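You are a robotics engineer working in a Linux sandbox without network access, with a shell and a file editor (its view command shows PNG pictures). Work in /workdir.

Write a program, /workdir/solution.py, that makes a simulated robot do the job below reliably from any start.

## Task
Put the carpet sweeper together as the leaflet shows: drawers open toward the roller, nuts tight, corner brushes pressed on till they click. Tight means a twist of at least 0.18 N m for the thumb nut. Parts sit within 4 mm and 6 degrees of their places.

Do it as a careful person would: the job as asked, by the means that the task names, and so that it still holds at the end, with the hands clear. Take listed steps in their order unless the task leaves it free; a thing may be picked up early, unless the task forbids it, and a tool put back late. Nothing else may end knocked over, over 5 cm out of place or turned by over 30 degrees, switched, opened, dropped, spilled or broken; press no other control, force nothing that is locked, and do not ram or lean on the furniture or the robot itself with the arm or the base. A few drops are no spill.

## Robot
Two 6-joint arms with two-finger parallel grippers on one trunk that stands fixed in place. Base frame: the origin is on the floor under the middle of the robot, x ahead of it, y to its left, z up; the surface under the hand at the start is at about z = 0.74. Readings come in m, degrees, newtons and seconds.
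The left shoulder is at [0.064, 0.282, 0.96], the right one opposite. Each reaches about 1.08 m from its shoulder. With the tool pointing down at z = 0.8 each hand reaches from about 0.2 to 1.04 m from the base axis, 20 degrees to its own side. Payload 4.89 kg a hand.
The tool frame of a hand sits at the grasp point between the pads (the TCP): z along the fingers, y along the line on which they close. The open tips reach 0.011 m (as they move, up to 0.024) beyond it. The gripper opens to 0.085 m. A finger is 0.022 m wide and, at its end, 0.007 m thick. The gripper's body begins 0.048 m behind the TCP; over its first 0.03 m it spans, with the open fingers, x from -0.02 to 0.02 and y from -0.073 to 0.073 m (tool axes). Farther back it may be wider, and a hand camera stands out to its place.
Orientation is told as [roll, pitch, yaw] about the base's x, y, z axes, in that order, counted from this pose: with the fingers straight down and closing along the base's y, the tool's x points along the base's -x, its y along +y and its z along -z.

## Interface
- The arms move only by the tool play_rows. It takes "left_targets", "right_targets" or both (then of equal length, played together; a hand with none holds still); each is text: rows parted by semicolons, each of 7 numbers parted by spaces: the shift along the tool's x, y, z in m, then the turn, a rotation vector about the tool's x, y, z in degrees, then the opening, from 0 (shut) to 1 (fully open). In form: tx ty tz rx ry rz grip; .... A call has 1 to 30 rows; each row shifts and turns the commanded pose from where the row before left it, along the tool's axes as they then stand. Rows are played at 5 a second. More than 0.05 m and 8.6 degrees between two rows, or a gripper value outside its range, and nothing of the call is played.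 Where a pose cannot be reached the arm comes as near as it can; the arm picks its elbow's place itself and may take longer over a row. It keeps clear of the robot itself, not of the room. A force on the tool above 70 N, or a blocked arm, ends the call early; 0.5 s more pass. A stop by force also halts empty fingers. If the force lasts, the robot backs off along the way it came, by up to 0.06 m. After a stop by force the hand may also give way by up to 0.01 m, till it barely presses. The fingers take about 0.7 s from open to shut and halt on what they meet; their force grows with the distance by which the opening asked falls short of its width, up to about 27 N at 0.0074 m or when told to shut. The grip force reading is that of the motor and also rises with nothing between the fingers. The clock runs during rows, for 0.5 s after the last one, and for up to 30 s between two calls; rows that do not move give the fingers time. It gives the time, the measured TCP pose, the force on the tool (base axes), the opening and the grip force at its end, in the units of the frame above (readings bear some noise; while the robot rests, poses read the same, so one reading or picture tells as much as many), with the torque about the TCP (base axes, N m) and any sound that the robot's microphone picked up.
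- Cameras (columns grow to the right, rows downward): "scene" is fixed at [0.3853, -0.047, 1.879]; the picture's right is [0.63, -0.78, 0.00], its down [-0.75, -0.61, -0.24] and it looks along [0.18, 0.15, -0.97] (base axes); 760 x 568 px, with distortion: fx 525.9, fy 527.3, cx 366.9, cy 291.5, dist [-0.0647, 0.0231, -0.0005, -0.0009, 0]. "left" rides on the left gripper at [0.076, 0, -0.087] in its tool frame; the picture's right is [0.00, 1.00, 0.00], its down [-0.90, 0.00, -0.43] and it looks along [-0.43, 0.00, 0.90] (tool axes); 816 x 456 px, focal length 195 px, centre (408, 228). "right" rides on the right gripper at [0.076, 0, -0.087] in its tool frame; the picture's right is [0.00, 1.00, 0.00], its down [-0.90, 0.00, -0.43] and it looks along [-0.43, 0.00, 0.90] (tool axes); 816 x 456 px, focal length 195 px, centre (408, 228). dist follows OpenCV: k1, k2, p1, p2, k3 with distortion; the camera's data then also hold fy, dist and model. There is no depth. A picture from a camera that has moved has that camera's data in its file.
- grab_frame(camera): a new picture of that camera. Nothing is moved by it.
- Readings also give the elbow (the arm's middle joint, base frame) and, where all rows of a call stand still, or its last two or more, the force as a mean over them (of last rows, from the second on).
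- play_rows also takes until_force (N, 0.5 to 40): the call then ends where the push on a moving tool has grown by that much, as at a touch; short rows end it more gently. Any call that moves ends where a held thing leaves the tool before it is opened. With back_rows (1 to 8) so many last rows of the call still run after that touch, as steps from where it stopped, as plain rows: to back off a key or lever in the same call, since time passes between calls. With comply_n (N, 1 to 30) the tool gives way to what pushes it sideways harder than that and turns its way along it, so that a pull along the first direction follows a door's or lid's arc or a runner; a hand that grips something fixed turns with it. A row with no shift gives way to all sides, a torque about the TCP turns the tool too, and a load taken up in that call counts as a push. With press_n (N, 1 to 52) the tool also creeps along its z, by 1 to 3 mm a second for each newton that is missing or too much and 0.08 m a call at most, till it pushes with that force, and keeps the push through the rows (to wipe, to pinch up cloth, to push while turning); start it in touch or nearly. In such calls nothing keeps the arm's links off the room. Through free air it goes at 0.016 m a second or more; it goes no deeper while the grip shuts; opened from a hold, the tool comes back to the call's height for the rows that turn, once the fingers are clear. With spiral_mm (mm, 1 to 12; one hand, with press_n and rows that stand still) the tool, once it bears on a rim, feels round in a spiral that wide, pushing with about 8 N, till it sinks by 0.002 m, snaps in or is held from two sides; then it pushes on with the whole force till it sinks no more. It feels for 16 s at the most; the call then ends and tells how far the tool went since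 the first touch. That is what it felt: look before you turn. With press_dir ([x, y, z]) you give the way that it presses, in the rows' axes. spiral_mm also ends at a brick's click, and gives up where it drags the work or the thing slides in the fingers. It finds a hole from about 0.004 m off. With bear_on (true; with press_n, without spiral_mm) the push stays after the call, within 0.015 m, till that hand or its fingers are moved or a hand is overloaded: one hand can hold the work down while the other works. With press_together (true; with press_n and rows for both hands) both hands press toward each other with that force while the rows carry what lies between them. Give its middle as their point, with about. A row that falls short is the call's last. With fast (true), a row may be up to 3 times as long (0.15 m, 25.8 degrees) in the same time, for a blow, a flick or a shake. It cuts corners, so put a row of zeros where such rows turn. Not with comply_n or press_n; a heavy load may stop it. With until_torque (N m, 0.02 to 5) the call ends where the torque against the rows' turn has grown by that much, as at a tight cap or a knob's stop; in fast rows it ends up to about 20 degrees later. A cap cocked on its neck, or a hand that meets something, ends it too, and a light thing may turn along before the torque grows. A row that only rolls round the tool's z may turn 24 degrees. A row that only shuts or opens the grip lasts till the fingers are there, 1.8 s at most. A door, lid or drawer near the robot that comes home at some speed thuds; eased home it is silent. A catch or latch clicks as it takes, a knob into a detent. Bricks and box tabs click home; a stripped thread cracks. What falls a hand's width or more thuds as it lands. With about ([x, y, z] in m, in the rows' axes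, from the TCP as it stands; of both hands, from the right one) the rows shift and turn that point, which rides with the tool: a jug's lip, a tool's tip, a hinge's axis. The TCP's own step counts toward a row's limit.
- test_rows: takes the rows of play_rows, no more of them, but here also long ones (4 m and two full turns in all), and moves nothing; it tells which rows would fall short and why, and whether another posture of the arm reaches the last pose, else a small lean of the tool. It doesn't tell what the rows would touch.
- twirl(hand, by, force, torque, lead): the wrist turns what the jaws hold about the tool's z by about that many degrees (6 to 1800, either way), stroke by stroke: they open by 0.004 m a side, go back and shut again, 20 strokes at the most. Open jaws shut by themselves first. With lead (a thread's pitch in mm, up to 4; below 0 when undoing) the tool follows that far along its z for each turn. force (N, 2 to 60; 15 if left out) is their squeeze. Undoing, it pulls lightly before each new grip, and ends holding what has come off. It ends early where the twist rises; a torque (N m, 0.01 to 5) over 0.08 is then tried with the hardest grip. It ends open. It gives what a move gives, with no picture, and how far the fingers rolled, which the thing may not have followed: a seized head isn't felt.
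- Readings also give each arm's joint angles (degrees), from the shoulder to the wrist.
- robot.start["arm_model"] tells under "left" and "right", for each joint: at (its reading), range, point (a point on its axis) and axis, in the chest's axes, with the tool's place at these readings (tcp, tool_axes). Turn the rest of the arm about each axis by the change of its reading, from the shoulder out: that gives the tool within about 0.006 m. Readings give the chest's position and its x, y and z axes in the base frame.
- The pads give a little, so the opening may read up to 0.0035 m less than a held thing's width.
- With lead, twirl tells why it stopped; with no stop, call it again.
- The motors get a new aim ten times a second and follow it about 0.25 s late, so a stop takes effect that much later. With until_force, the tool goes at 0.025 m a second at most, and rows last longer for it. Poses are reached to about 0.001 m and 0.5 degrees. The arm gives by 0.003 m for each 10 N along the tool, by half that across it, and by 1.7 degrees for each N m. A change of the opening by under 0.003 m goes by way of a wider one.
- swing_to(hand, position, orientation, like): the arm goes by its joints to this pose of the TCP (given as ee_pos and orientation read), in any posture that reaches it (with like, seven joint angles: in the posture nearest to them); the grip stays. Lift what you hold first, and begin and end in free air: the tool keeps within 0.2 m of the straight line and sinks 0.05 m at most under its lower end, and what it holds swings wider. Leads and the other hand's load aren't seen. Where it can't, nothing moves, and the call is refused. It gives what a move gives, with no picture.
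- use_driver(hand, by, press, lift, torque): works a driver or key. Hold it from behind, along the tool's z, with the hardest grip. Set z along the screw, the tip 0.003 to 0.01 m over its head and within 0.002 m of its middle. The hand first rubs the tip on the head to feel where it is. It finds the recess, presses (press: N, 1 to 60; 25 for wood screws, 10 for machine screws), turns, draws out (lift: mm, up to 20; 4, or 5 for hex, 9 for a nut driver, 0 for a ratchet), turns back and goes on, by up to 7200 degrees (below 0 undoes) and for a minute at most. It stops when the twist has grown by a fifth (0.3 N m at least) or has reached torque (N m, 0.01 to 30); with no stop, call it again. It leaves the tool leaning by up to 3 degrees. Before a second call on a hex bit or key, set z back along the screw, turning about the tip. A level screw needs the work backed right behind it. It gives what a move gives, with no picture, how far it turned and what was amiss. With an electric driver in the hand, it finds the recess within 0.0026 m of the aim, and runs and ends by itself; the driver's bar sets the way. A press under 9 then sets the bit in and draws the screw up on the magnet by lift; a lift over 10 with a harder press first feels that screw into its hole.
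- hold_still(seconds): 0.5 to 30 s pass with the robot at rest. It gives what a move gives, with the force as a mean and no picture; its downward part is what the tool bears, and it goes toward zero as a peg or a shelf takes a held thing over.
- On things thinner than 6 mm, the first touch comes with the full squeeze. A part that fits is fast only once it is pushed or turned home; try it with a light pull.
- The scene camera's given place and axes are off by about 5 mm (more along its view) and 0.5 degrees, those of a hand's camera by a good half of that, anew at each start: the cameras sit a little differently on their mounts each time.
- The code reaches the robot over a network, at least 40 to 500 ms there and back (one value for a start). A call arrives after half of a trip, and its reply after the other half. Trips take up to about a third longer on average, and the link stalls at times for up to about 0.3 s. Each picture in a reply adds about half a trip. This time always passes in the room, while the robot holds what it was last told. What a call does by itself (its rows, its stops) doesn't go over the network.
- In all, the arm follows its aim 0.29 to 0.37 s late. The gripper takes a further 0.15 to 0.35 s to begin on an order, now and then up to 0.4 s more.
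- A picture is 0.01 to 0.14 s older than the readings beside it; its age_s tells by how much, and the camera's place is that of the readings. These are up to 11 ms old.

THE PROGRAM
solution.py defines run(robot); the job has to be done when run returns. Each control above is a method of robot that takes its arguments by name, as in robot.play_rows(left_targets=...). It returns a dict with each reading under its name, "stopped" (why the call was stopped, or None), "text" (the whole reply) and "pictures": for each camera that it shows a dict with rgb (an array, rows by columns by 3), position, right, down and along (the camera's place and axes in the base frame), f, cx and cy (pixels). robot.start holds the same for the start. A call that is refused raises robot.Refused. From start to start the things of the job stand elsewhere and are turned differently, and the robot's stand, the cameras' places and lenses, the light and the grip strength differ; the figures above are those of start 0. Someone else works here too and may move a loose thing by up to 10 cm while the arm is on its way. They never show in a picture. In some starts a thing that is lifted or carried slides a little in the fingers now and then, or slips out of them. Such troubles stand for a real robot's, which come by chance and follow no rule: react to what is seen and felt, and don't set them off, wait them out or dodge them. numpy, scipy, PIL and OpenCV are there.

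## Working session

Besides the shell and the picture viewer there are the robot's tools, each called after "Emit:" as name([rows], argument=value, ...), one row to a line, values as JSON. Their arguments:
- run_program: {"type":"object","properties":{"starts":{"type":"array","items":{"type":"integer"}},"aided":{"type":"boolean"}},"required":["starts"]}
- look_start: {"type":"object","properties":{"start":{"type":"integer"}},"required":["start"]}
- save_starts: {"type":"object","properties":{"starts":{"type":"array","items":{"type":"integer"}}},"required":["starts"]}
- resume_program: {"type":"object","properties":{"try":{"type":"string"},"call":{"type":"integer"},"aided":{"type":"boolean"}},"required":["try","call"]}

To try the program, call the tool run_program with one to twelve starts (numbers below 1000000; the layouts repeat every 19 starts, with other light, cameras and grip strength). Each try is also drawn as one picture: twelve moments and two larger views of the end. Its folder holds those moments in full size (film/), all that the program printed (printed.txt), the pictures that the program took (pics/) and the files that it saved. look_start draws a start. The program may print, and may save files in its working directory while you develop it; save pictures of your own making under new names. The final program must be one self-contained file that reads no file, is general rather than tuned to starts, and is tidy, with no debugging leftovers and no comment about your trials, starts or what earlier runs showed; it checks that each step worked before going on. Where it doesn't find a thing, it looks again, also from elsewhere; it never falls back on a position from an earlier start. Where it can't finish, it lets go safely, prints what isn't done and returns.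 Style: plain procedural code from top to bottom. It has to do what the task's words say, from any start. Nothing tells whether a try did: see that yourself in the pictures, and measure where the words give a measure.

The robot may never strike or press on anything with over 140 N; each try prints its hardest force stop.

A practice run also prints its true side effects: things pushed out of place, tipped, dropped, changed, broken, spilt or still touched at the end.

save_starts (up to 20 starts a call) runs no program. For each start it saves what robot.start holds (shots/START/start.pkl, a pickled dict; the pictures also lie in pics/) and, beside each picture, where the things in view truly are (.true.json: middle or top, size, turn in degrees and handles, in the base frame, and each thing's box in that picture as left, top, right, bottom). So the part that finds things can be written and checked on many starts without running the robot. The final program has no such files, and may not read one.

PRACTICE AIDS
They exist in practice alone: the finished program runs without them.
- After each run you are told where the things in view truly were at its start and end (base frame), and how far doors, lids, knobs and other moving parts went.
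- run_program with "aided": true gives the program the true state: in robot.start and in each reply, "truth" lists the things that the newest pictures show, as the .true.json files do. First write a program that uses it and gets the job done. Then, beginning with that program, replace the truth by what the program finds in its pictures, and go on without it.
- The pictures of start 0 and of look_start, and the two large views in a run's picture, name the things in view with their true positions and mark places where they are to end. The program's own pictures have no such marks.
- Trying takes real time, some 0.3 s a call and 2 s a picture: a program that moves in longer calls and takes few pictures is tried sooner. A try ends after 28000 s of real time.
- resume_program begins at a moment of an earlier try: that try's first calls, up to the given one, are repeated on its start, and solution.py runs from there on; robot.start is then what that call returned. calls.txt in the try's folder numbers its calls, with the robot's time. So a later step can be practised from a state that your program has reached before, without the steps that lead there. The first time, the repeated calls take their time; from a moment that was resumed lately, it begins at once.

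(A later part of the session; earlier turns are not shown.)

View /workdir/v/m0.png

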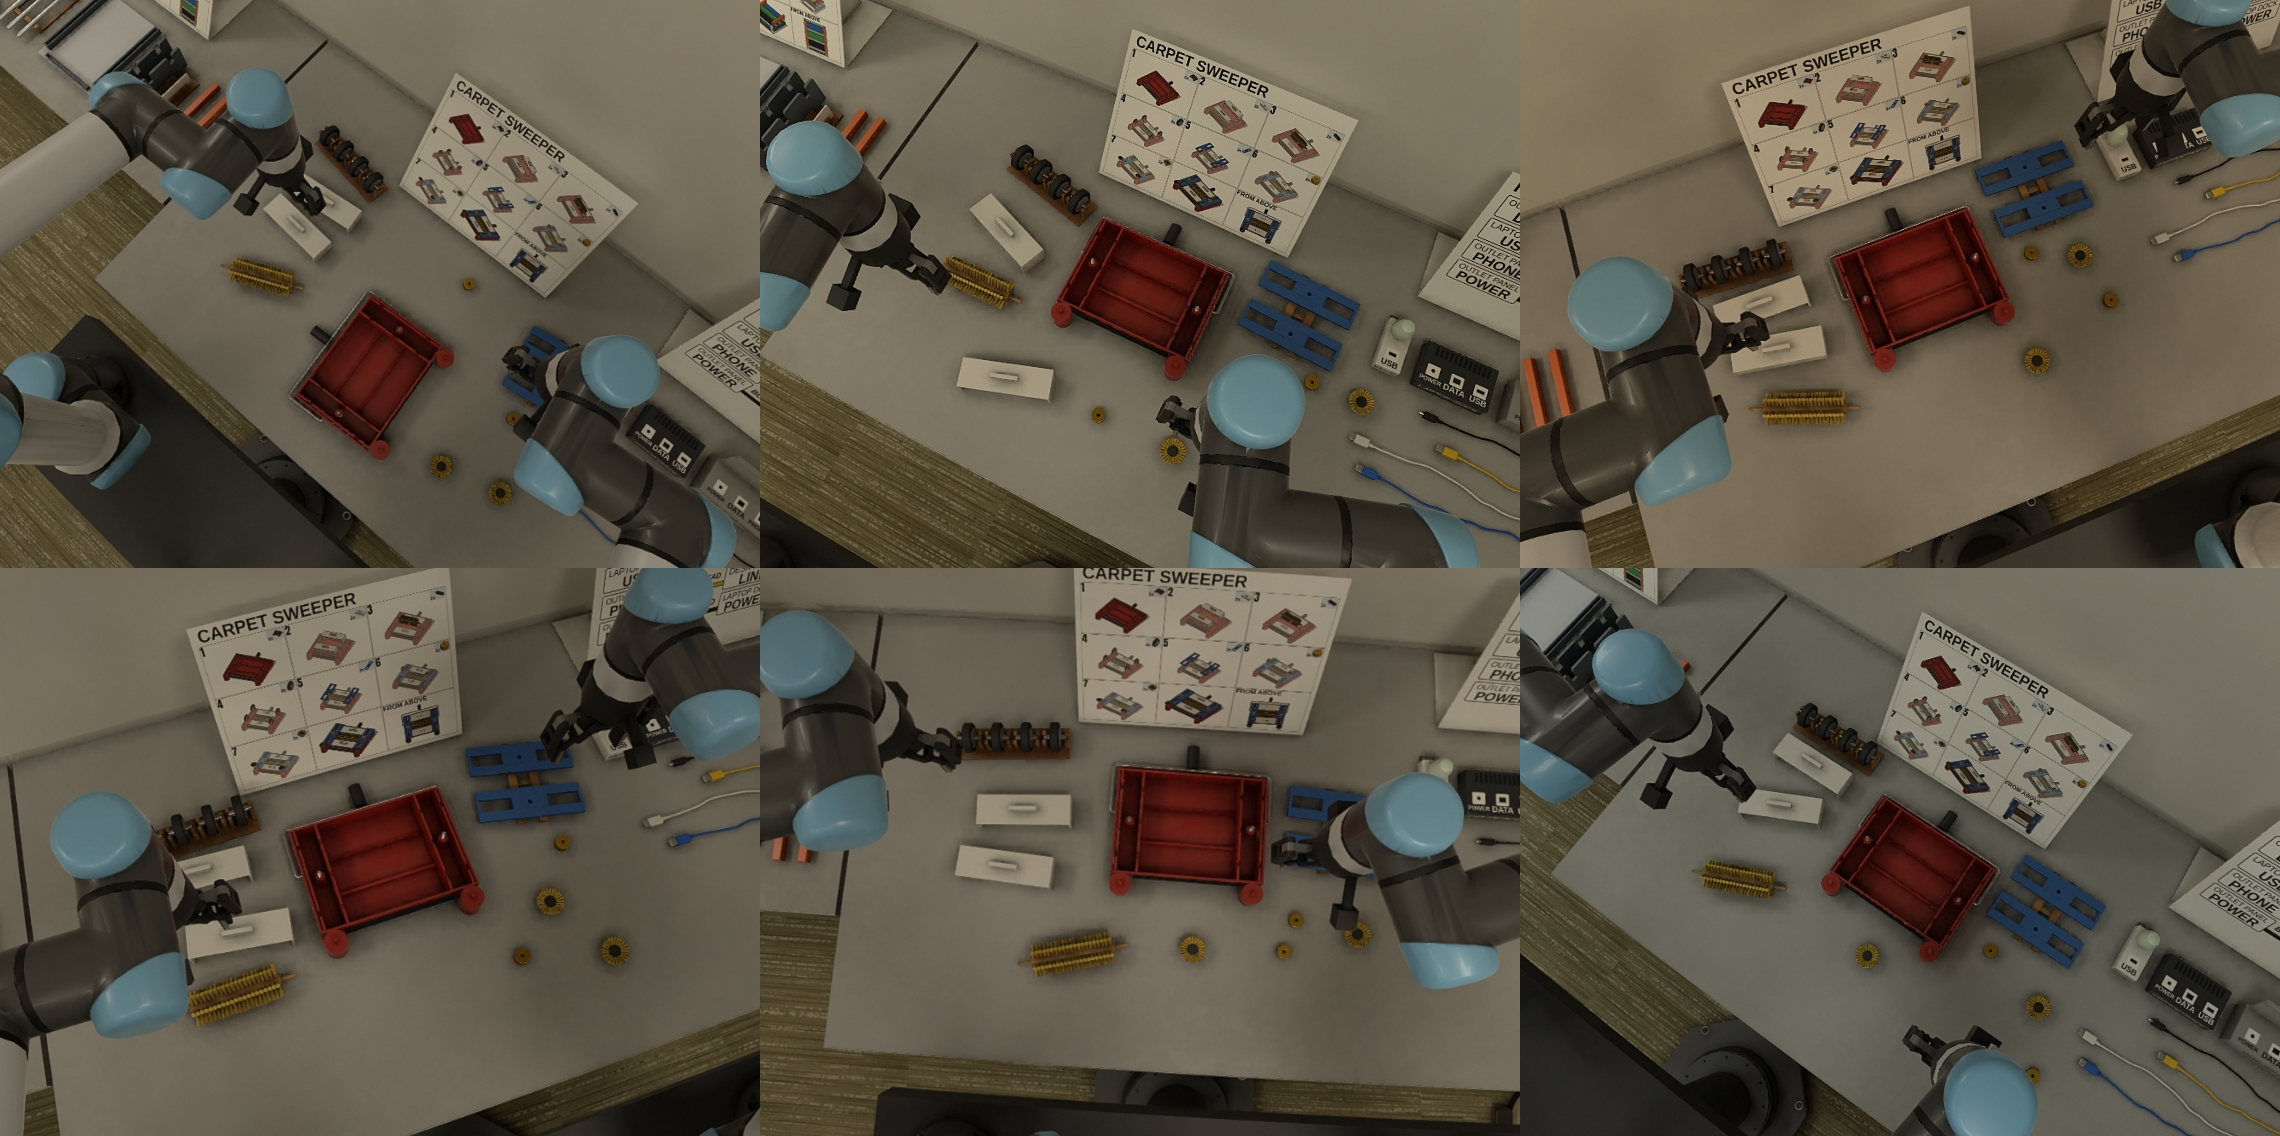

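View /workdir/v/leaf.png

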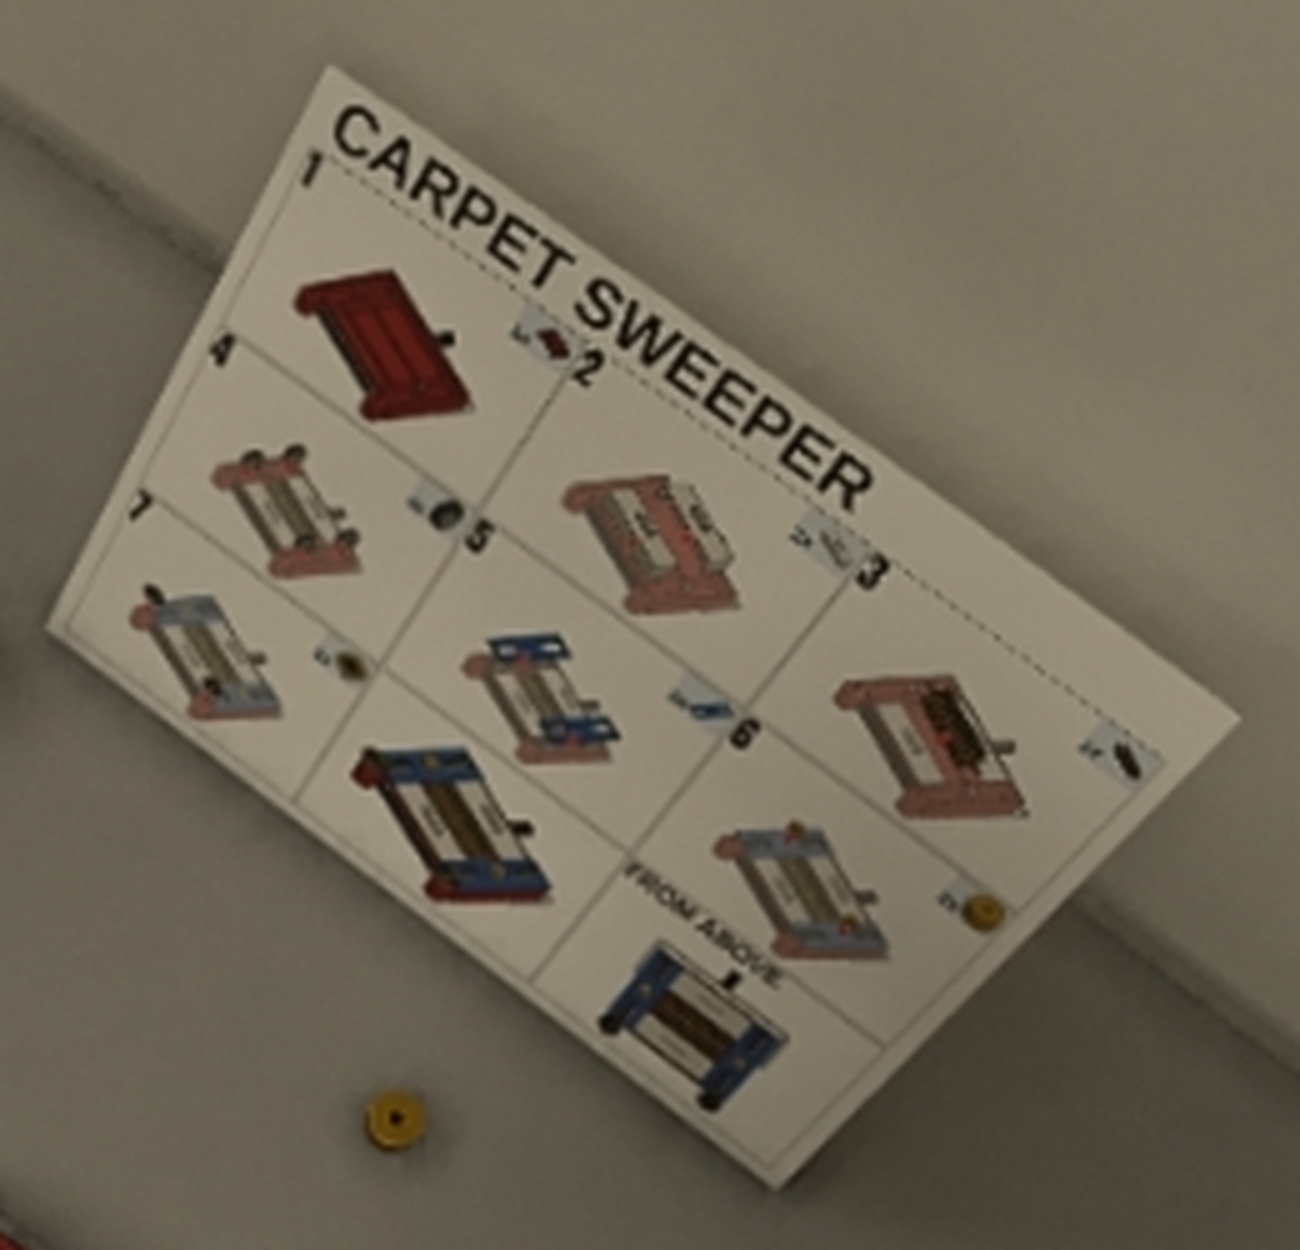

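View /workdir/v/m6.png

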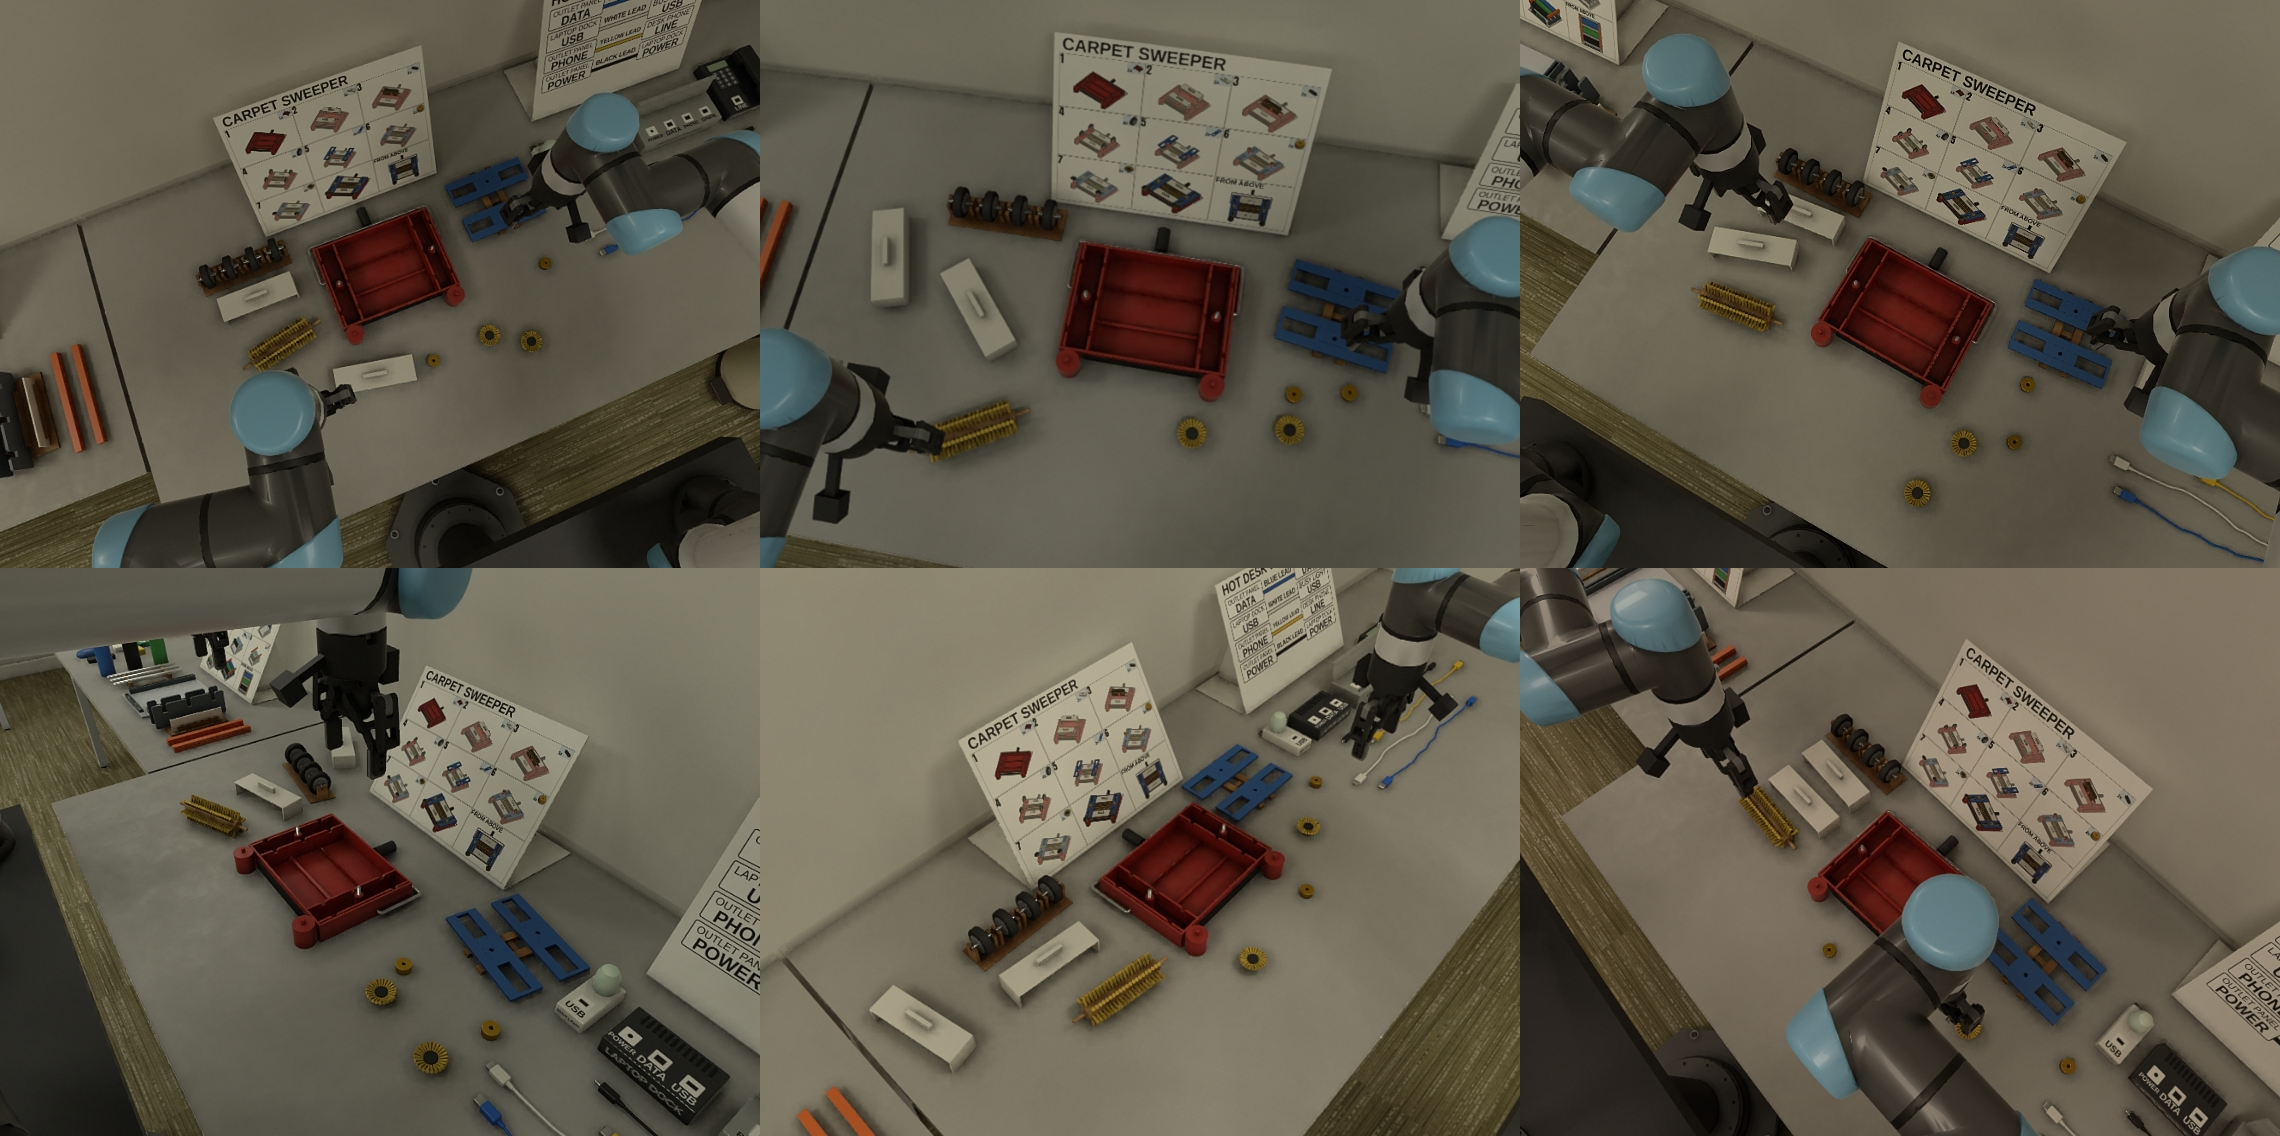

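View /workdir/v/m12.png

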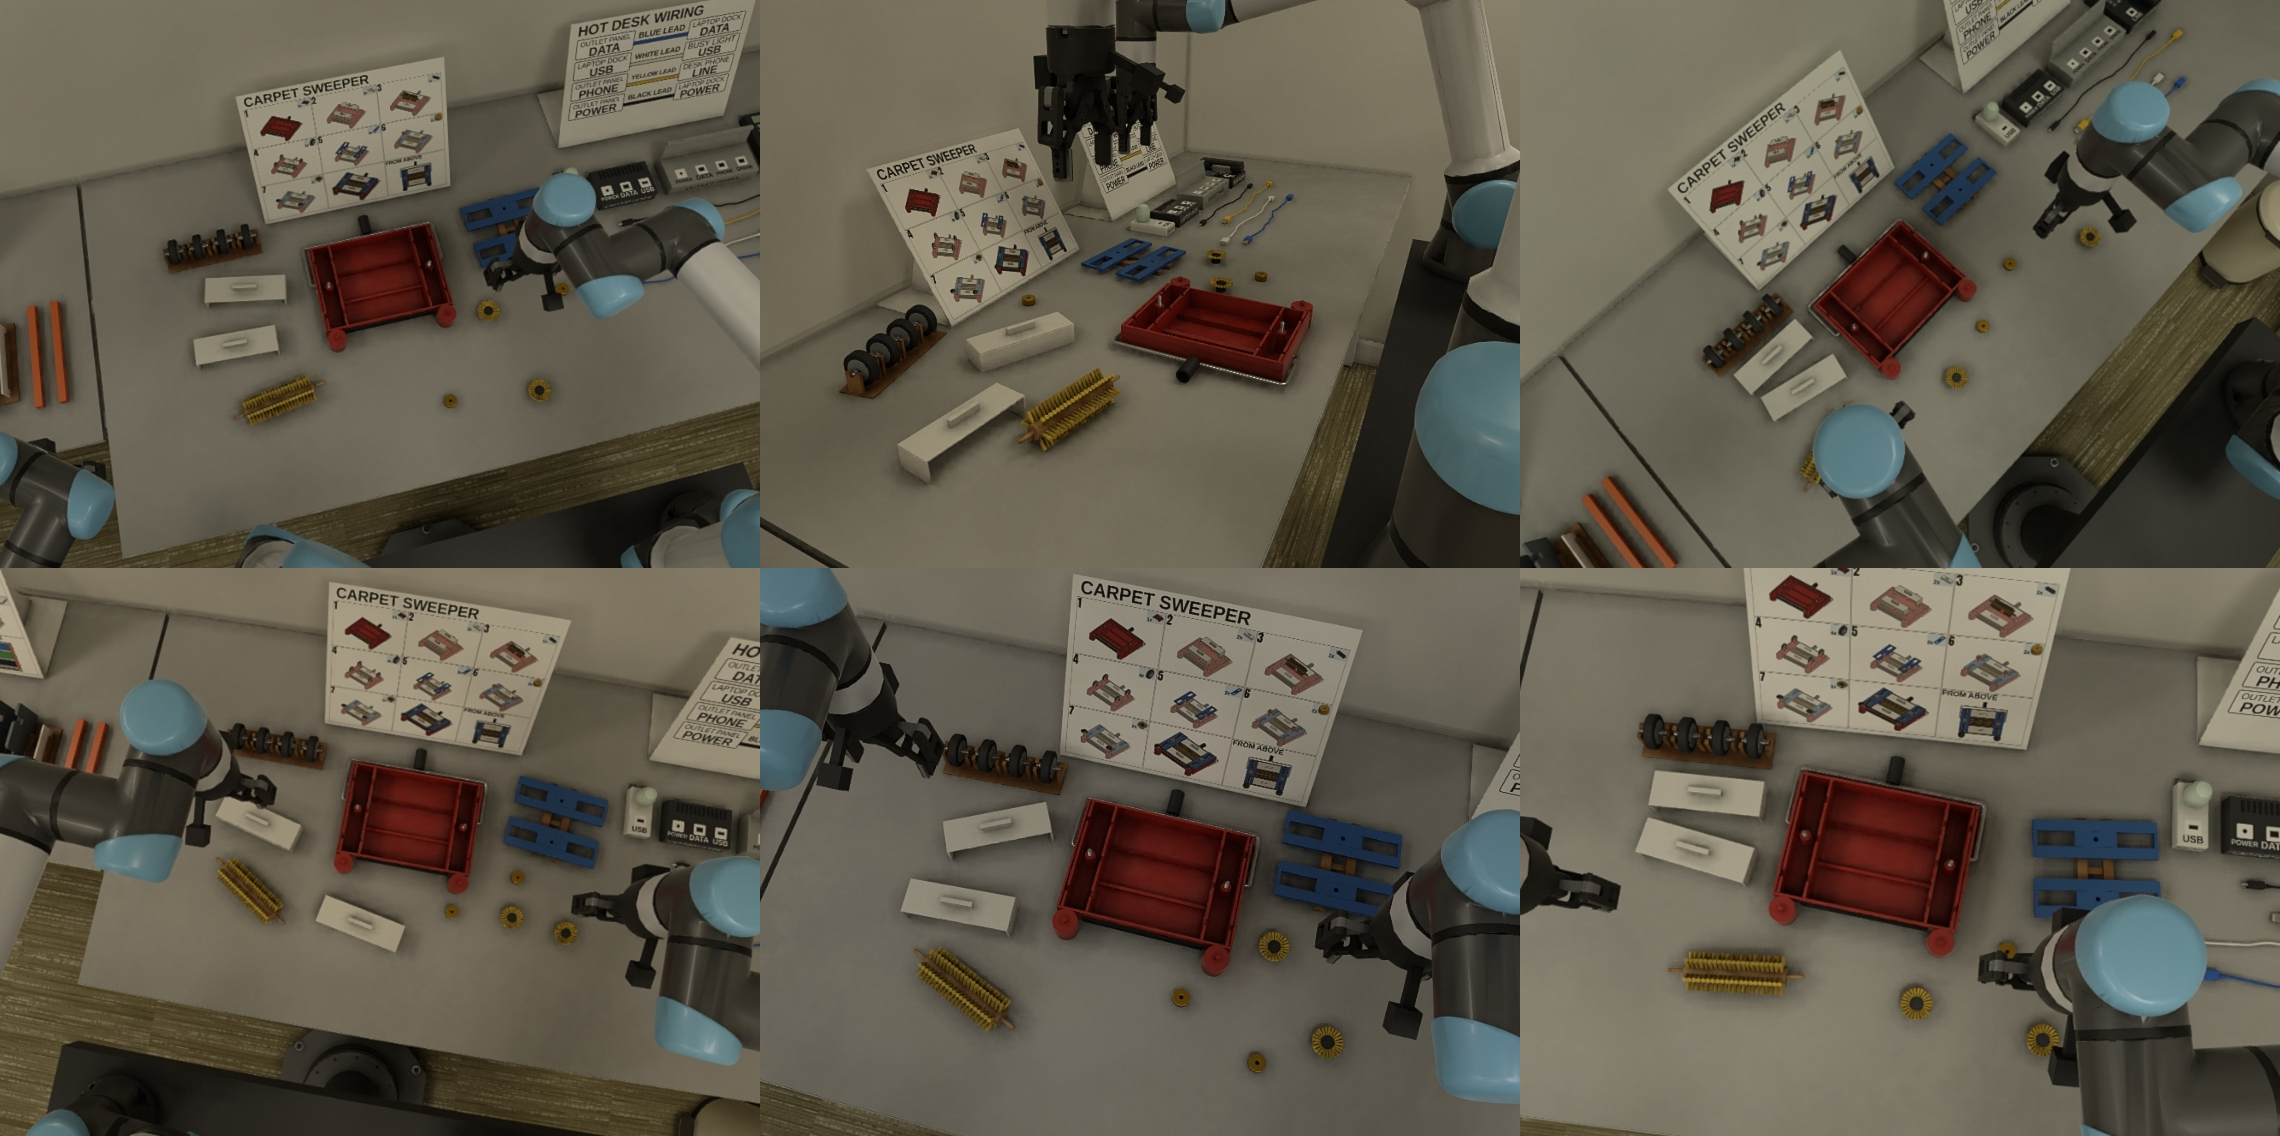

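```bash
cd /workdir; python3 -c "
import json,pickle
for i in range(19):
    T={}
    for c in ['scene','left','right']:
        for t in json.load(open(f'shots/{i}/pics/000_{c}.true.json'))['things']:
            T[(t['name'],tuple(t['centre']))]=t
    s=pickle.load(open(f'shots/{i}/start.pkl','rb'))
    print('==',i,s['left_ee_pos'],s['right_ee_pos'],s['left_orientation'],s['right_orientation'],s['chest position'])
    names=sorted(set(k[0] for k in T))
    o=''
    for n in names:
        o+=n.split()[-1]+':'+' '.join('(%d,%d,%d|%d)'%(*[1000*x for x in t['centre']],t['yaw']) for k,t in T.items() if k[0]==n)+' '
    print(o)
    if i in (1,2): print({k[0]:t['size'] for k,t in T.items()})
"
```

```text
== 0 [0.5878, 0.2997, 1.0395] [0.5902, -0.2159, 1.0529] [0.0, 0.0, 0.0] [0.0, 0.0, 0.0] [0.0, 0.0001, 0.96]
plate:(663,-305,753|8) (752,-292,753|8) roller:(469,330,765|24) brush:(407,-220,751|135) (443,-345,751|31) drawer:(605,348,764|-95) (690,339,764|-85) rest:(707,-299,745|-82) shell:(462,27,768|3) wheel:(820,437,774|170) (811,386,774|170) (802,335,774|170) (794,284,774|170) nut:(580,-279,746|26) (752,-29,746|139) cradle:(806,361,759|-100) 
== 1 [0.5706, 0.3331, 1.078] [0.546, -0.127, 1.0724] [0.0, 0.0, 0.0] [0.0, 0.0, 0.0] [0.0001, 0.0, 0.9599]
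plate:(842,-202,753|-3) (932,-206,753|-3) roller:(674,371,765|1) brush:(779,-363,751|179) (554,-93,751|-79) drawer:(536,227,764|-72) (791,373,764|-112) shell:(811,79,768|-90) wheel:(946,424,774|165) (932,373,774|165) (919,323,774|165) (906,273,774|165) nut:(776,-271,746|22) (554,51,746|176) 
{'sweeper shell': [0.295, 0.283, 0.057], 'brush roller': [0.049, 0.054, 0.194], 'sweeper wheel': [0.054, 0.054, 0.041], 'dust drawer': [0.166, 0.054, 0.048], 'axle plate': [0.058, 0.188, 0.007], 'thumb nut': [0.026, 0.026, 0.013], 'corner brush': [0.046, 0.046, 0.022]}
== 2 [0.5678, 0.2996, 1.0834] [0.6929, -0.3302, 1.0363] [0.0, 0.0, 0.0] [0.0, 0.0, 0.0] [-0.0001, -0.0001, 0.9601]
plate:(700,-295,753|0) (790,-295,753|0) roller:(500,252,765|-19) brush:(436,-163,751|106) (589,-320,751|0) drawer:(615,264,764|81) (703,267,764|-90) rest:(745,-295,745|-90) shell:(656,-20,768|-89) wheel:(793,371,774|177) (790,319,774|177) (788,267,774|177) (785,215,774|177) nut:(491,-340,746|-80) (627,-238,746|-161) plug:(567,-489,745|0) 
{'sweeper shell': [0.295, 0.283, 0.057], 'brush roller': [0.049, 0.054, 0.194], 'sweeper wheel': [0.054, 0.054, 0.041], 'dust drawer': [0.166, 0.054, 0.048], 'axle plate': [0.058, 0.188, 0.007], 'thumb nut': [0.026, 0.026, 0.013], 'corner brush': [0.046, 0.046, 0.022], 'plate rest': [0.054, 0.16, 0.01], 'white plug': [0.016, 0.01, 0.045]}
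== 3 [0.529, 0.2819, 1.0052] [0.6164, -0.2895, 1.0095] [0.0, 0.0, 0.0] [0.0, 0.0, 0.0] [-0.0002, 0.0, 0.96]
plate:(665,-289,753|-11) (753,-307,753|-11) roller:(492,276,765|2) brush:(485,-249,751|-49) (377,-314,751|38) drawer:(584,248,764|-97) (705,289,764|-92) rest:(709,-298,745|-101) shell:(648,-8,768|-89) wheel:(787,352,774|-178) (789,300,774|-178) (791,249,774|-178) (793,197,774|-178) nut:(578,-314,746|105) (417,-171,746|131) plug:(567,-489,745|0) 
== 4 [0.6418, 0.455, 1.0738] [0.5542, -0.0848, 1.0204] [0.0, 0.0, 0.0] [0.1, 0.0, 0.1] [0.0002, -0.0001, 0.9599]
plate:(614,-201,753|-4) (704,-207,753|-4) roller:(411,255,765|14) brush:(433,49,751|-131) (477,-241,751|-158) drawer:(554,386,764|-94) (657,362,764|-87) rest:(659,-204,745|-94) shell:(658,65,768|-91) wheel:(784,473,774|-176) (787,421,774|-176) (791,369,774|-176) (795,317,774|-176) nut:(495,-133,746|90) (439,-112,746|175) cradle:(788,395,759|-86) 
== 5 [0.6278, 0.1517, 1.072] [0.489, -0.3494, 1.0582] [0.0, 0.0, 0.0] [0.0, 0.0, 0.0] [-0.0002, -0.0001, 0.96]
plate:(783,-396,753|0) (873,-396,753|0) plug:(620,-617,746|0) roller:(533,140,765|24) brush:(658,-476,751|-36) (556,-154,751|40) drawer:(701,163,764|-64) (813,165,764|-90) shell:(751,-133,768|-90) wheel:(896,238,774|-180) (896,186,774|-180) (896,134,774|-180) (896,82,774|-180) nut:(548,-533,746|-165) (699,-345,746|-47) cradle:(895,160,759|-90) 
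== 6 [0.5221, 0.2038, 1.0864] [0.6956, -0.272, 1.0183] [0.0, 0.0, 0.0] [0.0, 0.0, 0.0] [0.0001, 0.0001, 0.9601]
plate:(780,-327,753|1) (870,-326,753|1) roller:(692,235,765|11) brush:(546,-179,751|-80) (501,-257,751|38) drawer:(560,79,764|-101) (807,250,764|-90) rest:(825,-327,745|-89) shell:(775,-31,768|-91) wheel:(888,336,774|-179) (889,284,774|-179) (890,232,774|-179) (890,180,774|-179) nut:(646,-366,746|56) (542,-48,746|16) plug:(667,-489,745|0) 
== 7 [0.5021, 0.2487, 1.0623] [0.72, -0.3238, 1.0063] [0.0, 0.0, 0.0] [0.0, 0.0, 0.0] [0.0003, 0.0, 0.96]
plate:(808,-318,753|-10) (896,-334,753|-10) roller:(567,231,765|29) brush:(619,-107,751|-1) (648,-257,751|-162) drawer:(764,266,764|40) (832,438,764|-164) rest:(852,-326,745|-100) shell:(818,-14,768|-91) wheel:(946,338,774|-180) (946,286,774|-180) (946,234,774|-180) (946,182,774|-180) nut:(707,-260,746|98) (723,-349,746|62) plug:(717,-489,745|0) 
== 8 [0.5831, 0.2683, 1.0809] [0.6269, -0.2888, 1.0888] [0.0, 0.0, 0.1] [0.0, 0.0, 0.0] [0.0001, 0.0001, 0.9602]
plate:(696,-259,753|3) (786,-254,753|3) roller:(488,318,765|7) brush:(352,-137,751|123) (466,-171,751|-10) drawer:(604,354,764|-72) (709,307,764|-85) rest:(741,-256,745|-87) shell:(636,29,768|-92) wheel:(796,388,774|-180) (796,336,774|-180) (796,284,774|-180) (796,232,774|-180) nut:(511,-252,746|4) (616,-230,746|4) plug:(567,-439,745|0) 
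== 9 [0.5582, 0.3552, 1.0762] [0.5398, -0.1511, 1.0924] [0.0, 0.0, 0.0] [0.0, 0.0, 0.0] [-0.0002, -0.0001, 0.9601]
plate:(706,-281,753|-11) (795,-298,753|-11) roller:(494,323,765|23) brush:(505,-372,751|-82) (516,-246,751|94) drawer:(629,335,764|-76) (893,442,764|62) rest:(750,-289,745|-101) shell:(608,34,768|-91) wheel:(764,449,774|170) (755,397,774|170) (747,346,774|170) (738,295,774|170) nut:(605,-383,746|88) (578,-220,746|23) cradle:(750,372,759|-100) 
== 10 [0.4011, 0.5931, 1.0603] [0.6073, -0.311, 1.0709] [0.0, 0.0, 0.0] [0.0, 0.0, 0.0] [-0.0001, -0.0001, 0.9599]
plate:(850,-395,753|0) (940,-395,753|0) roller:(717,138,765|-7) brush:(711,-382,751|96) (601,-57,751|-129) drawer:(893,401,764|-169) (838,181,764|-95) rest:(895,-395,745|-90) shell:(819,-131,768|-88) wheel:(946,238,774|-180) (946,186,774|-180) (946,134,774|-180) (946,82,774|-180) nut:(778,-512,746|102) (623,-250,746|-149) plug:(717,-589,745|0) 
== 11 [0.5416, 0.1442, 1.0816] [0.5494, -0.2712, 1.0554] [0.0, 0.0, 0.0] [0.0, 0.0, 0.0] [0.0, -0.0001, 0.9601]
plate:(750,-345,753|0) (840,-345,753|0) roller:(595,223,765|-2) brush:(609,-339,751|77) (494,-357,751|151) drawer:(672,203,764|-90) (760,207,764|-93) rest:(795,-345,745|-90) shell:(704,-74,768|-86) wheel:(846,288,774|-180) (846,236,774|180) (846,184,774|180) (846,132,774|-180) nut:(515,-70,746|-106) (691,-503,746|-79) plug:(617,-539,745|0) 
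== 12 [0.3785, 0.6285, 0.9878] [0.533, -0.1732, 1.0488] [0.0, 0.0, 0.0] [0.0, 0.0, 0.0] [-0.0001, 0.0001, 0.9601]
plate:(711,-283,753|3) (801,-278,753|3) roller:(494,282,765|9) brush:(581,-175,751|164) (395,-227,751|-26) drawer:(622,347,764|-92) (737,307,764|-101) bar:(700,707,748|-90) rest:(756,-280,745|-87) shell:(711,29,768|-90) wheel:(853,439,774|-179) (853,387,774|-179) (854,335,774|-179) (854,283,774|-179) nut:(417,-48,746|-106) (593,-345,746|-147) 
== 13 [0.5136, 0.2242, 1.083] [0.6816, -0.2419, 1.0066] [0.0, 0.0, 0.0] [0.0, 0.0, 0.0] [0.0001, 0.0001, 0.9602]
plate:(653,-268,753|-7) (742,-280,753|-7) roller:(518,266,765|-12) brush:(484,-228,751|-173) (545,-365,751|1) drawer:(618,364,764|-98) (693,141,764|63) rest:(698,-274,745|-97) leaflet:(941,-73,873|-91) shell:(425,-32,768|0) wheel:(835,340,774|-168) (846,289,774|-168) (856,238,774|-168) (867,187,774|-168) nut:(429,-318,746|51) (786,-6,746|31) 
== 14 [0.53, 0.1826, 1.0801] [0.5781, -0.3057, 1.017] [0.0, 0.0, 0.0] [0.0, 0.0, 0.0] [-0.0002, -0.0001, 0.9601]
plate:(800,-345,753|0) (890,-345,753|0) plug:(620,-567,746|0) roller:(597,244,765|18) brush:(519,-467,751|16) (516,-31,751|-52) drawer:(715,202,764|-102) (805,205,764|-90) shell:(746,-60,768|-88) wheel:(888,292,774|180) (887,240,774|180) (887,188,774|180) (886,136,774|180) nut:(550,-150,746|61) (603,-294,746|38) plug:(667,-539,745|0) 
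== 15 [0.6196, 0.2545, 1.0782] [0.5408, -0.3168, 1.0767] [0.0, 0.0, 0.0] [0.0, 0.0, 0.0] [-0.0, 0.0001, 0.96]
plate:(711,-311,753|-7) (801,-322,753|-7) roller:(511,269,765|-34) brush:(547,-251,751|-157) (534,-361,751|24) drawer:(485,43,764|-102) (651,280,764|75) shell:(718,-21,768|-91) wheel:(818,357,774|179) (818,305,774|179) (817,253,774|179) (817,201,774|179) nut:(630,-253,746|152) (539,-132,746|-59) cradle:(817,279,759|-91) plug:(617,-489,745|0) 
== 16 [0.6631, 0.3609, 1.052] [0.5481, -0.2286, 1.0647] [0.0, 0.0, 0.0] [0.0, 0.0, 0.0] [-0.0, 0.0001, 0.9598]
plate:(750,-245,753|0) (840,-245,753|0) roller:(466,266,765|-23) brush:(516,-263,751|18) (638,-165,751|-163) drawer:(584,312,764|-87) (721,293,764|-64) shell:(718,30,768|-91) wheel:(839,400,774|-178) (841,348,774|-178) (842,296,774|-178) (844,244,774|-178) nut:(465,-170,746|-176) (532,-45,746|-105) cradle:(841,322,759|-88) plug:(617,-439,745|0) 
== 17 [0.597, 0.2919, 1.0588] [0.5654, -0.2128, 1.0601] [0.0, 0.0, 0.0] [0.0, 0.0, 0.0] [-0.0, 0.0001, 0.96]
plate:(713,-348,753|4) (803,-341,753|4) roller:(552,161,765|3) brush:(537,-97,751|-17) (505,-279,751|-87) drawer:(721,245,764|-100) (807,242,764|-90) rest:(758,-344,745|-86) shell:(758,-21,768|-96) wheel:(896,338,774|-180) (896,286,774|180) (896,234,774|180) (896,182,774|-180) nut:(584,-304,746|-32) (624,-221,746|-73) plug:(667,-489,745|0) 
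== 18 [0.5149, 0.2212, 1.0667] [0.7212, -0.3268, 1.0132] [0.0, 0.0, 0.0] [0.0, 0.0, 0.0] [-0.0001, -0.0002, 0.96]
plate:(750,-295,753|0) (840,-295,753|0) roller:(560,249,765|-18) brush:(634,-355,751|-28) (519,-322,751|-99) drawer:(669,276,764|-91) (770,11,764|-126) rest:(795,-295,745|-90) shell:(518,-35,768|81) wheel:(773,401,774|179) (772,349,774|179) (771,297,774|179) (770,245,774|179) nut:(614,-253,746|21) (769,-148,746|-54) plug:(617,-489,745|0) 
```

```bash
cd /workdir; mkdir -p dev; cat > dev/explib.py <<'EOF'
import numpy as np, pickle, cv2
from scipy.spatial.transform import Rotation as Rot
R0=np.diag([-1.,1,-1])
S={}
def rot(rpy): return Rot.from_euler('xyz',rpy,degrees=True).as_matrix()@R0
def init(robot):
    S['r']=robot; S['last']=robot.start
    for h in('left','right'):
        S[h]=[np.array(robot.start[h+'_ee_pos']),rot(robot.start[h+'_orientation']),min(1,robot.start[h+'_opening']/0.085)]
def sync(h):
    r=S['last']; S[h][0]=np.array(r[h+'_ee_pos']); S[h][1]=rot(r[h+'_orientation'])
def rows(h,p,R,g,step=0.045,astep=8):
    p0,Ra,g0=S[h]
    rv=Rot.from_matrix(Ra.T@R).as_rotvec()
    n=max(1,int(np.ceil(max(np.linalg.norm(p-p0)/step,np.degrees(np.linalg.norm(rv))/astep))))
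    out=[]
    for i in range(n):
        Ri=Ra@Rot.from_rotvec(rv*i/n).as_matrix()
        out.append(list(Ri.T@(p-p0)/n)+list(np.degrees(rv/n))+[g])
    return out
def txt(rs): return '; '.join(' '.join('%.6f'%x for x in r) for r in rs)
def go(h,p,rpy=None,g=None,step=0.045,**kw):
    p=np.array(p,float); R=S[h][1] if rpy is None else (rot(rpy) if np.ndim(rpy)==1 else rpy); g=S[h][2] if g is None else g
    rs=rows(h,p,R,g,step)
    for i in range(0,len(rs),30):
        r=S['r'].play_rows(**{h+'_targets':txt(rs[i:i+30])},**kw); S['last']=r
        if r['stopped']: break
    S[h]=[p,R,g]
    print('go',h,np.round(p,4),rpy,'->',r[h+'_ee_pos'],r[h+'_orientation'],r[h+'_ft_force'],r[h+'_opening'],r['stopped'],'t',r['time'])
    if r['stopped']: sync(h); print(r['text'])
    return r
def snap(c,name):
    r=S['r'].grab_frame(camera=c); p=r['pictures'][c]
    p=dict(p); p['read']={k:v for k,v in S['last'].items() if k not in('pictures','text','arm_model')}; p['truth']=r.get('truth')
    pickle.dump(p,open(name+'.pkl','wb'))
    return p
def truth(name):
    t=S['r'].start['truth']
    return t
EOF
cat dev/explib.py > solution.py; cat >> solution.py <<'EOF'
def run(robot):
    init(robot)
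    print(robot.start['truth'])
    r=go('right',[0.55,-0.45,1.05],[0,0,0])
    print(r['text'], r.keys(), r['pictures'].keys())
    go('left',[0.47,0.03,0.95],[0,0,0]); r=robot.grab_frame(camera='left'); print(r['text'],r.keys())
    go('left',[0.53,0.03,0.87],[0,25,0]); snap('left','a1')
    go('left',[0.42,0.03,0.84],[0,0,0]); snap('left','a2')
    go('left',[0.56,0.03,0.84],[0,0,0]); snap('left','a3')
    go('left',[0.47,0.0,0.84],[0,0,-90]); snap('left','a4')
    go('left',[0.47,0.10,0.84],[0,0,90]); snap('left','a5')
    go('left',[0.47,0.33,0.9],[0,0,0]); snap('left','b0')
    go('left',[0.50,0.33,0.82],[0,0,0]); snap('left','b1')
    go('left',[0.62,0.33,0.82],[0,0,0]); snap('left','b2')
    go('left',[0.78,0.36,0.84],[0,0,0]); snap('left','b3')
    go('left',[0.70,0.36,1.0],[0,0,0])
    go('right',[0.71,-0.30,0.85],[0,0,0]); snap('right','c1')
    go('right',[0.58,-0.24,0.78],[0,0,0]); snap('right','c2')
    go('right',[0.41,-0.26,0.79],[0,0,0]); snap('right','c3')
    go('right',[0.6,-0.1,1.0],[0,0,0])
    go('right',[0.80,-0.0,0.95],[0,-25,0]); snap('right','l1')
    snap('scene','s')
EOF
```

```text
(no output)
```

Emit:
run_program(starts=[0], aided=true)

```text
start 0: the program ran to its end; ended at 52 s after 32 calls; force stops 0; side effects: none; picture: runs/002_start0/film.png
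truly, at the start (base frame, m): sweeper shell middle [0.462, 0.027, 0.768], turned 3.0 degrees; brush roller middle [0.469, 0.33, 0.765], turned 24.0 degrees; sweeper wheel middle [0.82, 0.437, 0.774], turned 170.0 degrees; sweeper wheel middle [0.811, 0.386, 0.774], turned 170.0 degrees; sweeper wheel middle [0.802, 0.335, 0.774], turned 170.0 degrees; sweeper wheel middle [0.794, 0.284, 0.774], turned 170.0 degrees; dust drawer middle [0.605, 0.348, 0.764], turned -95.0 degrees; axle plate middle [0.663, -0.305, 0.753], turned 8.0 degrees; dust drawer middle [0.69, 0.339, 0.764], turned -85.0 degrees; axle plate middle [0.752, -0.292, 0.753], turned 8.0 degrees; thumb nut middle [0.58, -0.279, 0.746], turned 26.0 degrees; corner brush middle [0.407, -0.22, 0.751], turned 135.0 degrees; thumb nut middle [0.752, -0.029, 0.746], turned 139.0 degrees; corner brush middle [0.443, -0.345, 0.751], turned 31.0 degrees; plate rest middle [0.707, -0.299, 0.745], turned -82.0 degrees; wheel cradle middle [0.806, 0.361, 0.759], turned -100.0 degrees
truly, at the end (base frame, m): sweeper shell middle [0.462, 0.027, 0.768], turned 3.0 degrees; brush roller middle [0.469, 0.33, 0.765], turned 24.0 degrees; sweeper wheel middle [0.82, 0.437, 0.774], turned 170.0 degrees; sweeper wheel middle [0.811, 0.386, 0.774], turned 170.0 degrees; sweeper wheel middle [0.802, 0.335, 0.774], turned 170.0 degrees; sweeper wheel middle [0.794, 0.284, 0.774], turned 170.0 degrees; dust drawer middle [0.605, 0.348, 0.764], turned -95.0 degrees; axle plate middle [0.663, -0.305, 0.753], turned 8.0 degrees; dust drawer middle [0.69, 0.339, 0.764], turned -85.0 degrees; axle plate middle [0.752, -0.292, 0.753], turned 8.0 degrees; corner brush middle [0.407, -0.22, 0.751], turned 135.0 degrees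; thumb nut middle [0.752, -0.029, 0.746], turned 139.0 degrees; corner brush middle [0.443, -0.345, 0.751], turned 31.0 degrees; sweeper leaflet middle [0.934, 0.03, 0.873], turned -90.0 degrees; wheel cradle middle [0.806, 0.361, 0.759], turned -100.0 degrees; plate rest middle [0.707, -0.299, 0.745], turned -82.0 degrees
 0.0, 0.96]
chest axes: [[1.0, -0.0001, 0.0], [0.0001, 1.0, 0.0001], [0.0, -0.0001, 1.0]] dict_keys(['stopped', 'text', 'time', 'left_ee_pos', 'left_orientation', 'left_ft_force', 'left_ft_torque', 'left_opening', 'left_gripper_force', 'left_joint angles', 'left_elbow', 'right_ee_pos', 'right_orientation', 'right_ft_force', 'right_ft_torque', 'right_opening', 'right_gripper_force', 'right_joint angles', 'right_elbow', "right joints allow a turn about the tool's z of", 'chest position', 'chest axes', 'truth', 'pictures']) dict_keys([])
go left [0.47 0.03 0.95] [0, 0, 0] -> [0.4701, 0.0293, 0.9496] [0.2, 0.0, 0.0] [-0.1, -0.3, -0.5] 0.0851 None t 4.7
taken dict_keys(['stopped', 'text', 'taken', 'truth', 'pictures'])
go left [0.53 0.03 0.87] [0, 25, 0] -> [0.5304, 0.0295, 0.8702] [-0.2, 24.9, -0.2] [-0.2, 0.4, 0.5] 0.0851 None t 7.2
go left [0.42 0.03 0.84] [0, 0, 0] -> [0.4195, 0.0303, 0.8404] [-0.1, -0.1, -0.1] [-0.6, 0.1, 0.1] 0.0851 None t 9.8
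go left [0.56 0.03 0.84] [0, 0, 0] -> [0.5621, 0.0289, 0.8384] [0.0, 0.1, -0.1] [0.2, -0.2, -0.4] 0.0851 None t 12.3
go left [0.47 0.   0.84] [0, 0, -90] -> [0.4701, 0.0001, 0.8403] [0.0, 0.1, -89.8] [-0.5, 0.4, 0.6] 0.0851 None t 16.4
go left [0.47 0.1  0.84] [0, 0, 90] -> [0.4703, 0.1011, 0.8396] [-0.2, 0.0, 90.0] [0.4, -0.3, 0.2] 0.0851 None t 22.9
go left [0.47 0.33 0.9 ] [0, 0, 0] -> [0.4702, 0.3293, 0.9015] [-0.1, 0.1, 0.4] [-0.2, -0.4, 0.0] 0.0851 None t 27.1
go left [0.5  0.33 0.82] [0, 0, 0] -> [0.5012, 0.3301, 0.8214] [0.0, 0.3, -0.1] [0.5, -0.5, -0.3] 0.0851 None t 29.1
go left [0.62 0.33 0.82] [0, 0, 0] -> [0.6193, 0.3296, 0.8193] [0.0, 0.3, -0.1] [0.7, 0.0, 0.0] 0.0851 None t 31.6
go left [0.78 0.36 0.84] [0, 0, 0] -> [0.7817, 0.3616, 0.8409] [0.0, 0.3, -0.1] [0.8, -0.4, -0.4] 0.0851 None t 34.3
go left [0.7  0.36 1.  ] [0, 0, 0] -> [0.7028, 0.3621, 1.0005] [0.0, 0.0, -0.1] [-0.3, 0.5, 0.1] 0.0851 None t 36.8
go right [ 0.71 -0.3   0.85] [0, 0, 0] -> [0.7089, -0.299, 0.8477] [-0.1, 0.2, 0.0] [0.5, 0.8, -0.3] 0.0852 None t 39.3
go right [ 0.58 -0.24  0.78] [0, 0, 0] -> [0.5798, -0.24, 0.7806] [-0.1, -0.2, 0.0] [-0.6, 0.1, -0.2] 0.0852 None t 41.8
go right [ 0.41 -0.26  0.79] [0, 0, 0] -> [0.4106, -0.2601, 0.7871] [0.0, -0.2, 0.0] [-0.2, -0.6, -1.2] 0.0852 None t 44.3
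go right [ 0.6 -0.1  1. ] [0, 0, 0] -> [0.6011, -0.1008, 1.0001] [-0.1, 0.1, 0.0] [0.8, 0.2, -0.1] 0.0852 None t 47.7
go right [ 0.8  -0.    0.95] [0, -25, 0] -> [0.8021, 0.0002, 0.948] [-0.1, -24.7, -0.1] [0.4, 0.1, 0.3] 0.0852 None t 50.0
```

```bash
cd /workdir; ls -R runs | head -80; head -c 4500 runs/002_start0/printed.txt | tail -c 1800; cat runs/002_start0/calls.txt | head
```

```text
runs:
002_start0

runs/002_start0:
a1.pkl
a2.pkl
a3.pkl
a4.pkl
a5.pkl
b0.pkl
b1.pkl
b2.pkl
b3.pkl
c1.pkl
c2.pkl
c3.pkl
calls.txt
film
film.png
l1.pkl
pics
printed.txt
s.pkl
solution.py

runs/002_start0/film:
00_0s.png
01_6s.png
02_13s.png
03_13s.png
04_23s.png
05_29s.png
06_35s.png
07_42s.png
08_48s.png
09_48s.png
10_51s.png
11_52s.png

runs/002_start0/pics:
000_left.json
000_left.png
000_right.json
000_right.png
000_scene.json
000_scene.png
003_left.json
003_left.png
006_left.json
006_left.png
008_left.json
008_left.png
011_left.json
011_left.png
013_left.json
013_left.png
016_left.json
016_left.png
018_left.json
018_left.png
021_left.json
021_left.png
023_left.json
023_left.png
025_left.json
025_left.png
029_right.json
029_right.png
032_right.json
032_right.png
034_right.json
034_right.png
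038_right.json
038_right.png
039_scene.json
039_scene.png
1.5, 6.1, 0.0, 98.8, 104.9, 90.0, -1.5]
left_elbow: [0.1063, 0.4151, 1.3828]
right_ee_pos: [0.5501, -0.4491, 1.0503]
right_orientation: [0.2, -0.1, 0.0]
right_ft_force: [-0.1, -0.1, 0.4]
right_ft_torque: [-0.01, -0.02, 0.0]
right_opening: 0.0852
right_gripper_force: 0.1
right_joint angles: [-19.3, -1.2, 0.0, 104.8, 103.7, 89.8, -19.3]
right_elbow: [0.0509, -0.4129, 1.3826]
right joints allow a turn about the tool's z of: [190.0, -150.0]
chest position: [0.0, 0.0, 0.96]
chest axes: [[1.0, -0.0001, 0.0], [0.0001, 1.0, 0.0001], [0.0, -0.0001, 1.0]] dict_keys(['stopped', 'text', 'time', 'left_ee_pos', 'left_orientation', 'left_ft_force', 'left_ft_torque', 'left_opening', 'left_gripper_force', 'left_joint angles', 'left_elbow', 'right_ee_pos', 'right_orientation', 'right_ft_force', 'right_ft_torque', 'right_opening', 'right_gripper_force', 'right_joint angles', 'right_elbow', "right joints allow a turn about the tool's z of", 'chest position', 'chest axes', 'truth', 'pictures']) dict_keys([])
go left [0.47 0.03 0.95] [0, 0, 0] -> [0.4701, 0.0293, 0.9496] [0.2, 0.0, 0.0] [-0.1, -0.3, -0.5] 0.0851 None t 4.7
taken dict_keys(['stopped', 'text', 'taken', 'truth', 'pictures'])
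go left [0.53 0.03 0.87] [0, 25, 0] -> [0.5304, 0.0295, 0.8702] [-0.2, 24.9, -0.2] [-0.2, 0.4, 0.5] 0.0851 None t 7.2
go left [0.42 0.03 0.84] [0, 0, 0] -> [0.4195, 0.0303, 0.8404] [-0.1, -0.1, -0.1] [-0.6, 0.1, 0.1] 0.0851 None t 9.8
go left [0.56 0.03 0.84] [0, 0, 0] -> [0.5621, 0.0289, 0.8384] [0.0, 0.1, -0.1] [0.2, -0.2, -0.4] 0.0851 None t 12.3
go left [0.47 0.   0.84] [0, 0, -90] -> [0.4701, 0.0001, 0.8403] [0.0, 0.1, -89.8] [-0.5, 0.4, 0.6] 0.0851 None t 16.4
go left [0.47 0.1  0.84] [0, 0, 90] -> [0.4703, 0.1011, 0.8396] [-0.2, 0.0, 90.0] [0.4, -0.3, 0.2] 0.0851 None t 22.9
go left [0.47 0.33 0.9 ] 1 2.2 s play_rows
2 4.7 s play_rows
3 5.1 s grab_frame
4 7.2 s play_rows
5 7.6 s grab_frame
6 9.8 s play_rows
7 10.2 s grab_frame
8 12.3 s play_rows
9 12.8 s grab_frame
10 16.4 s play_rows
```

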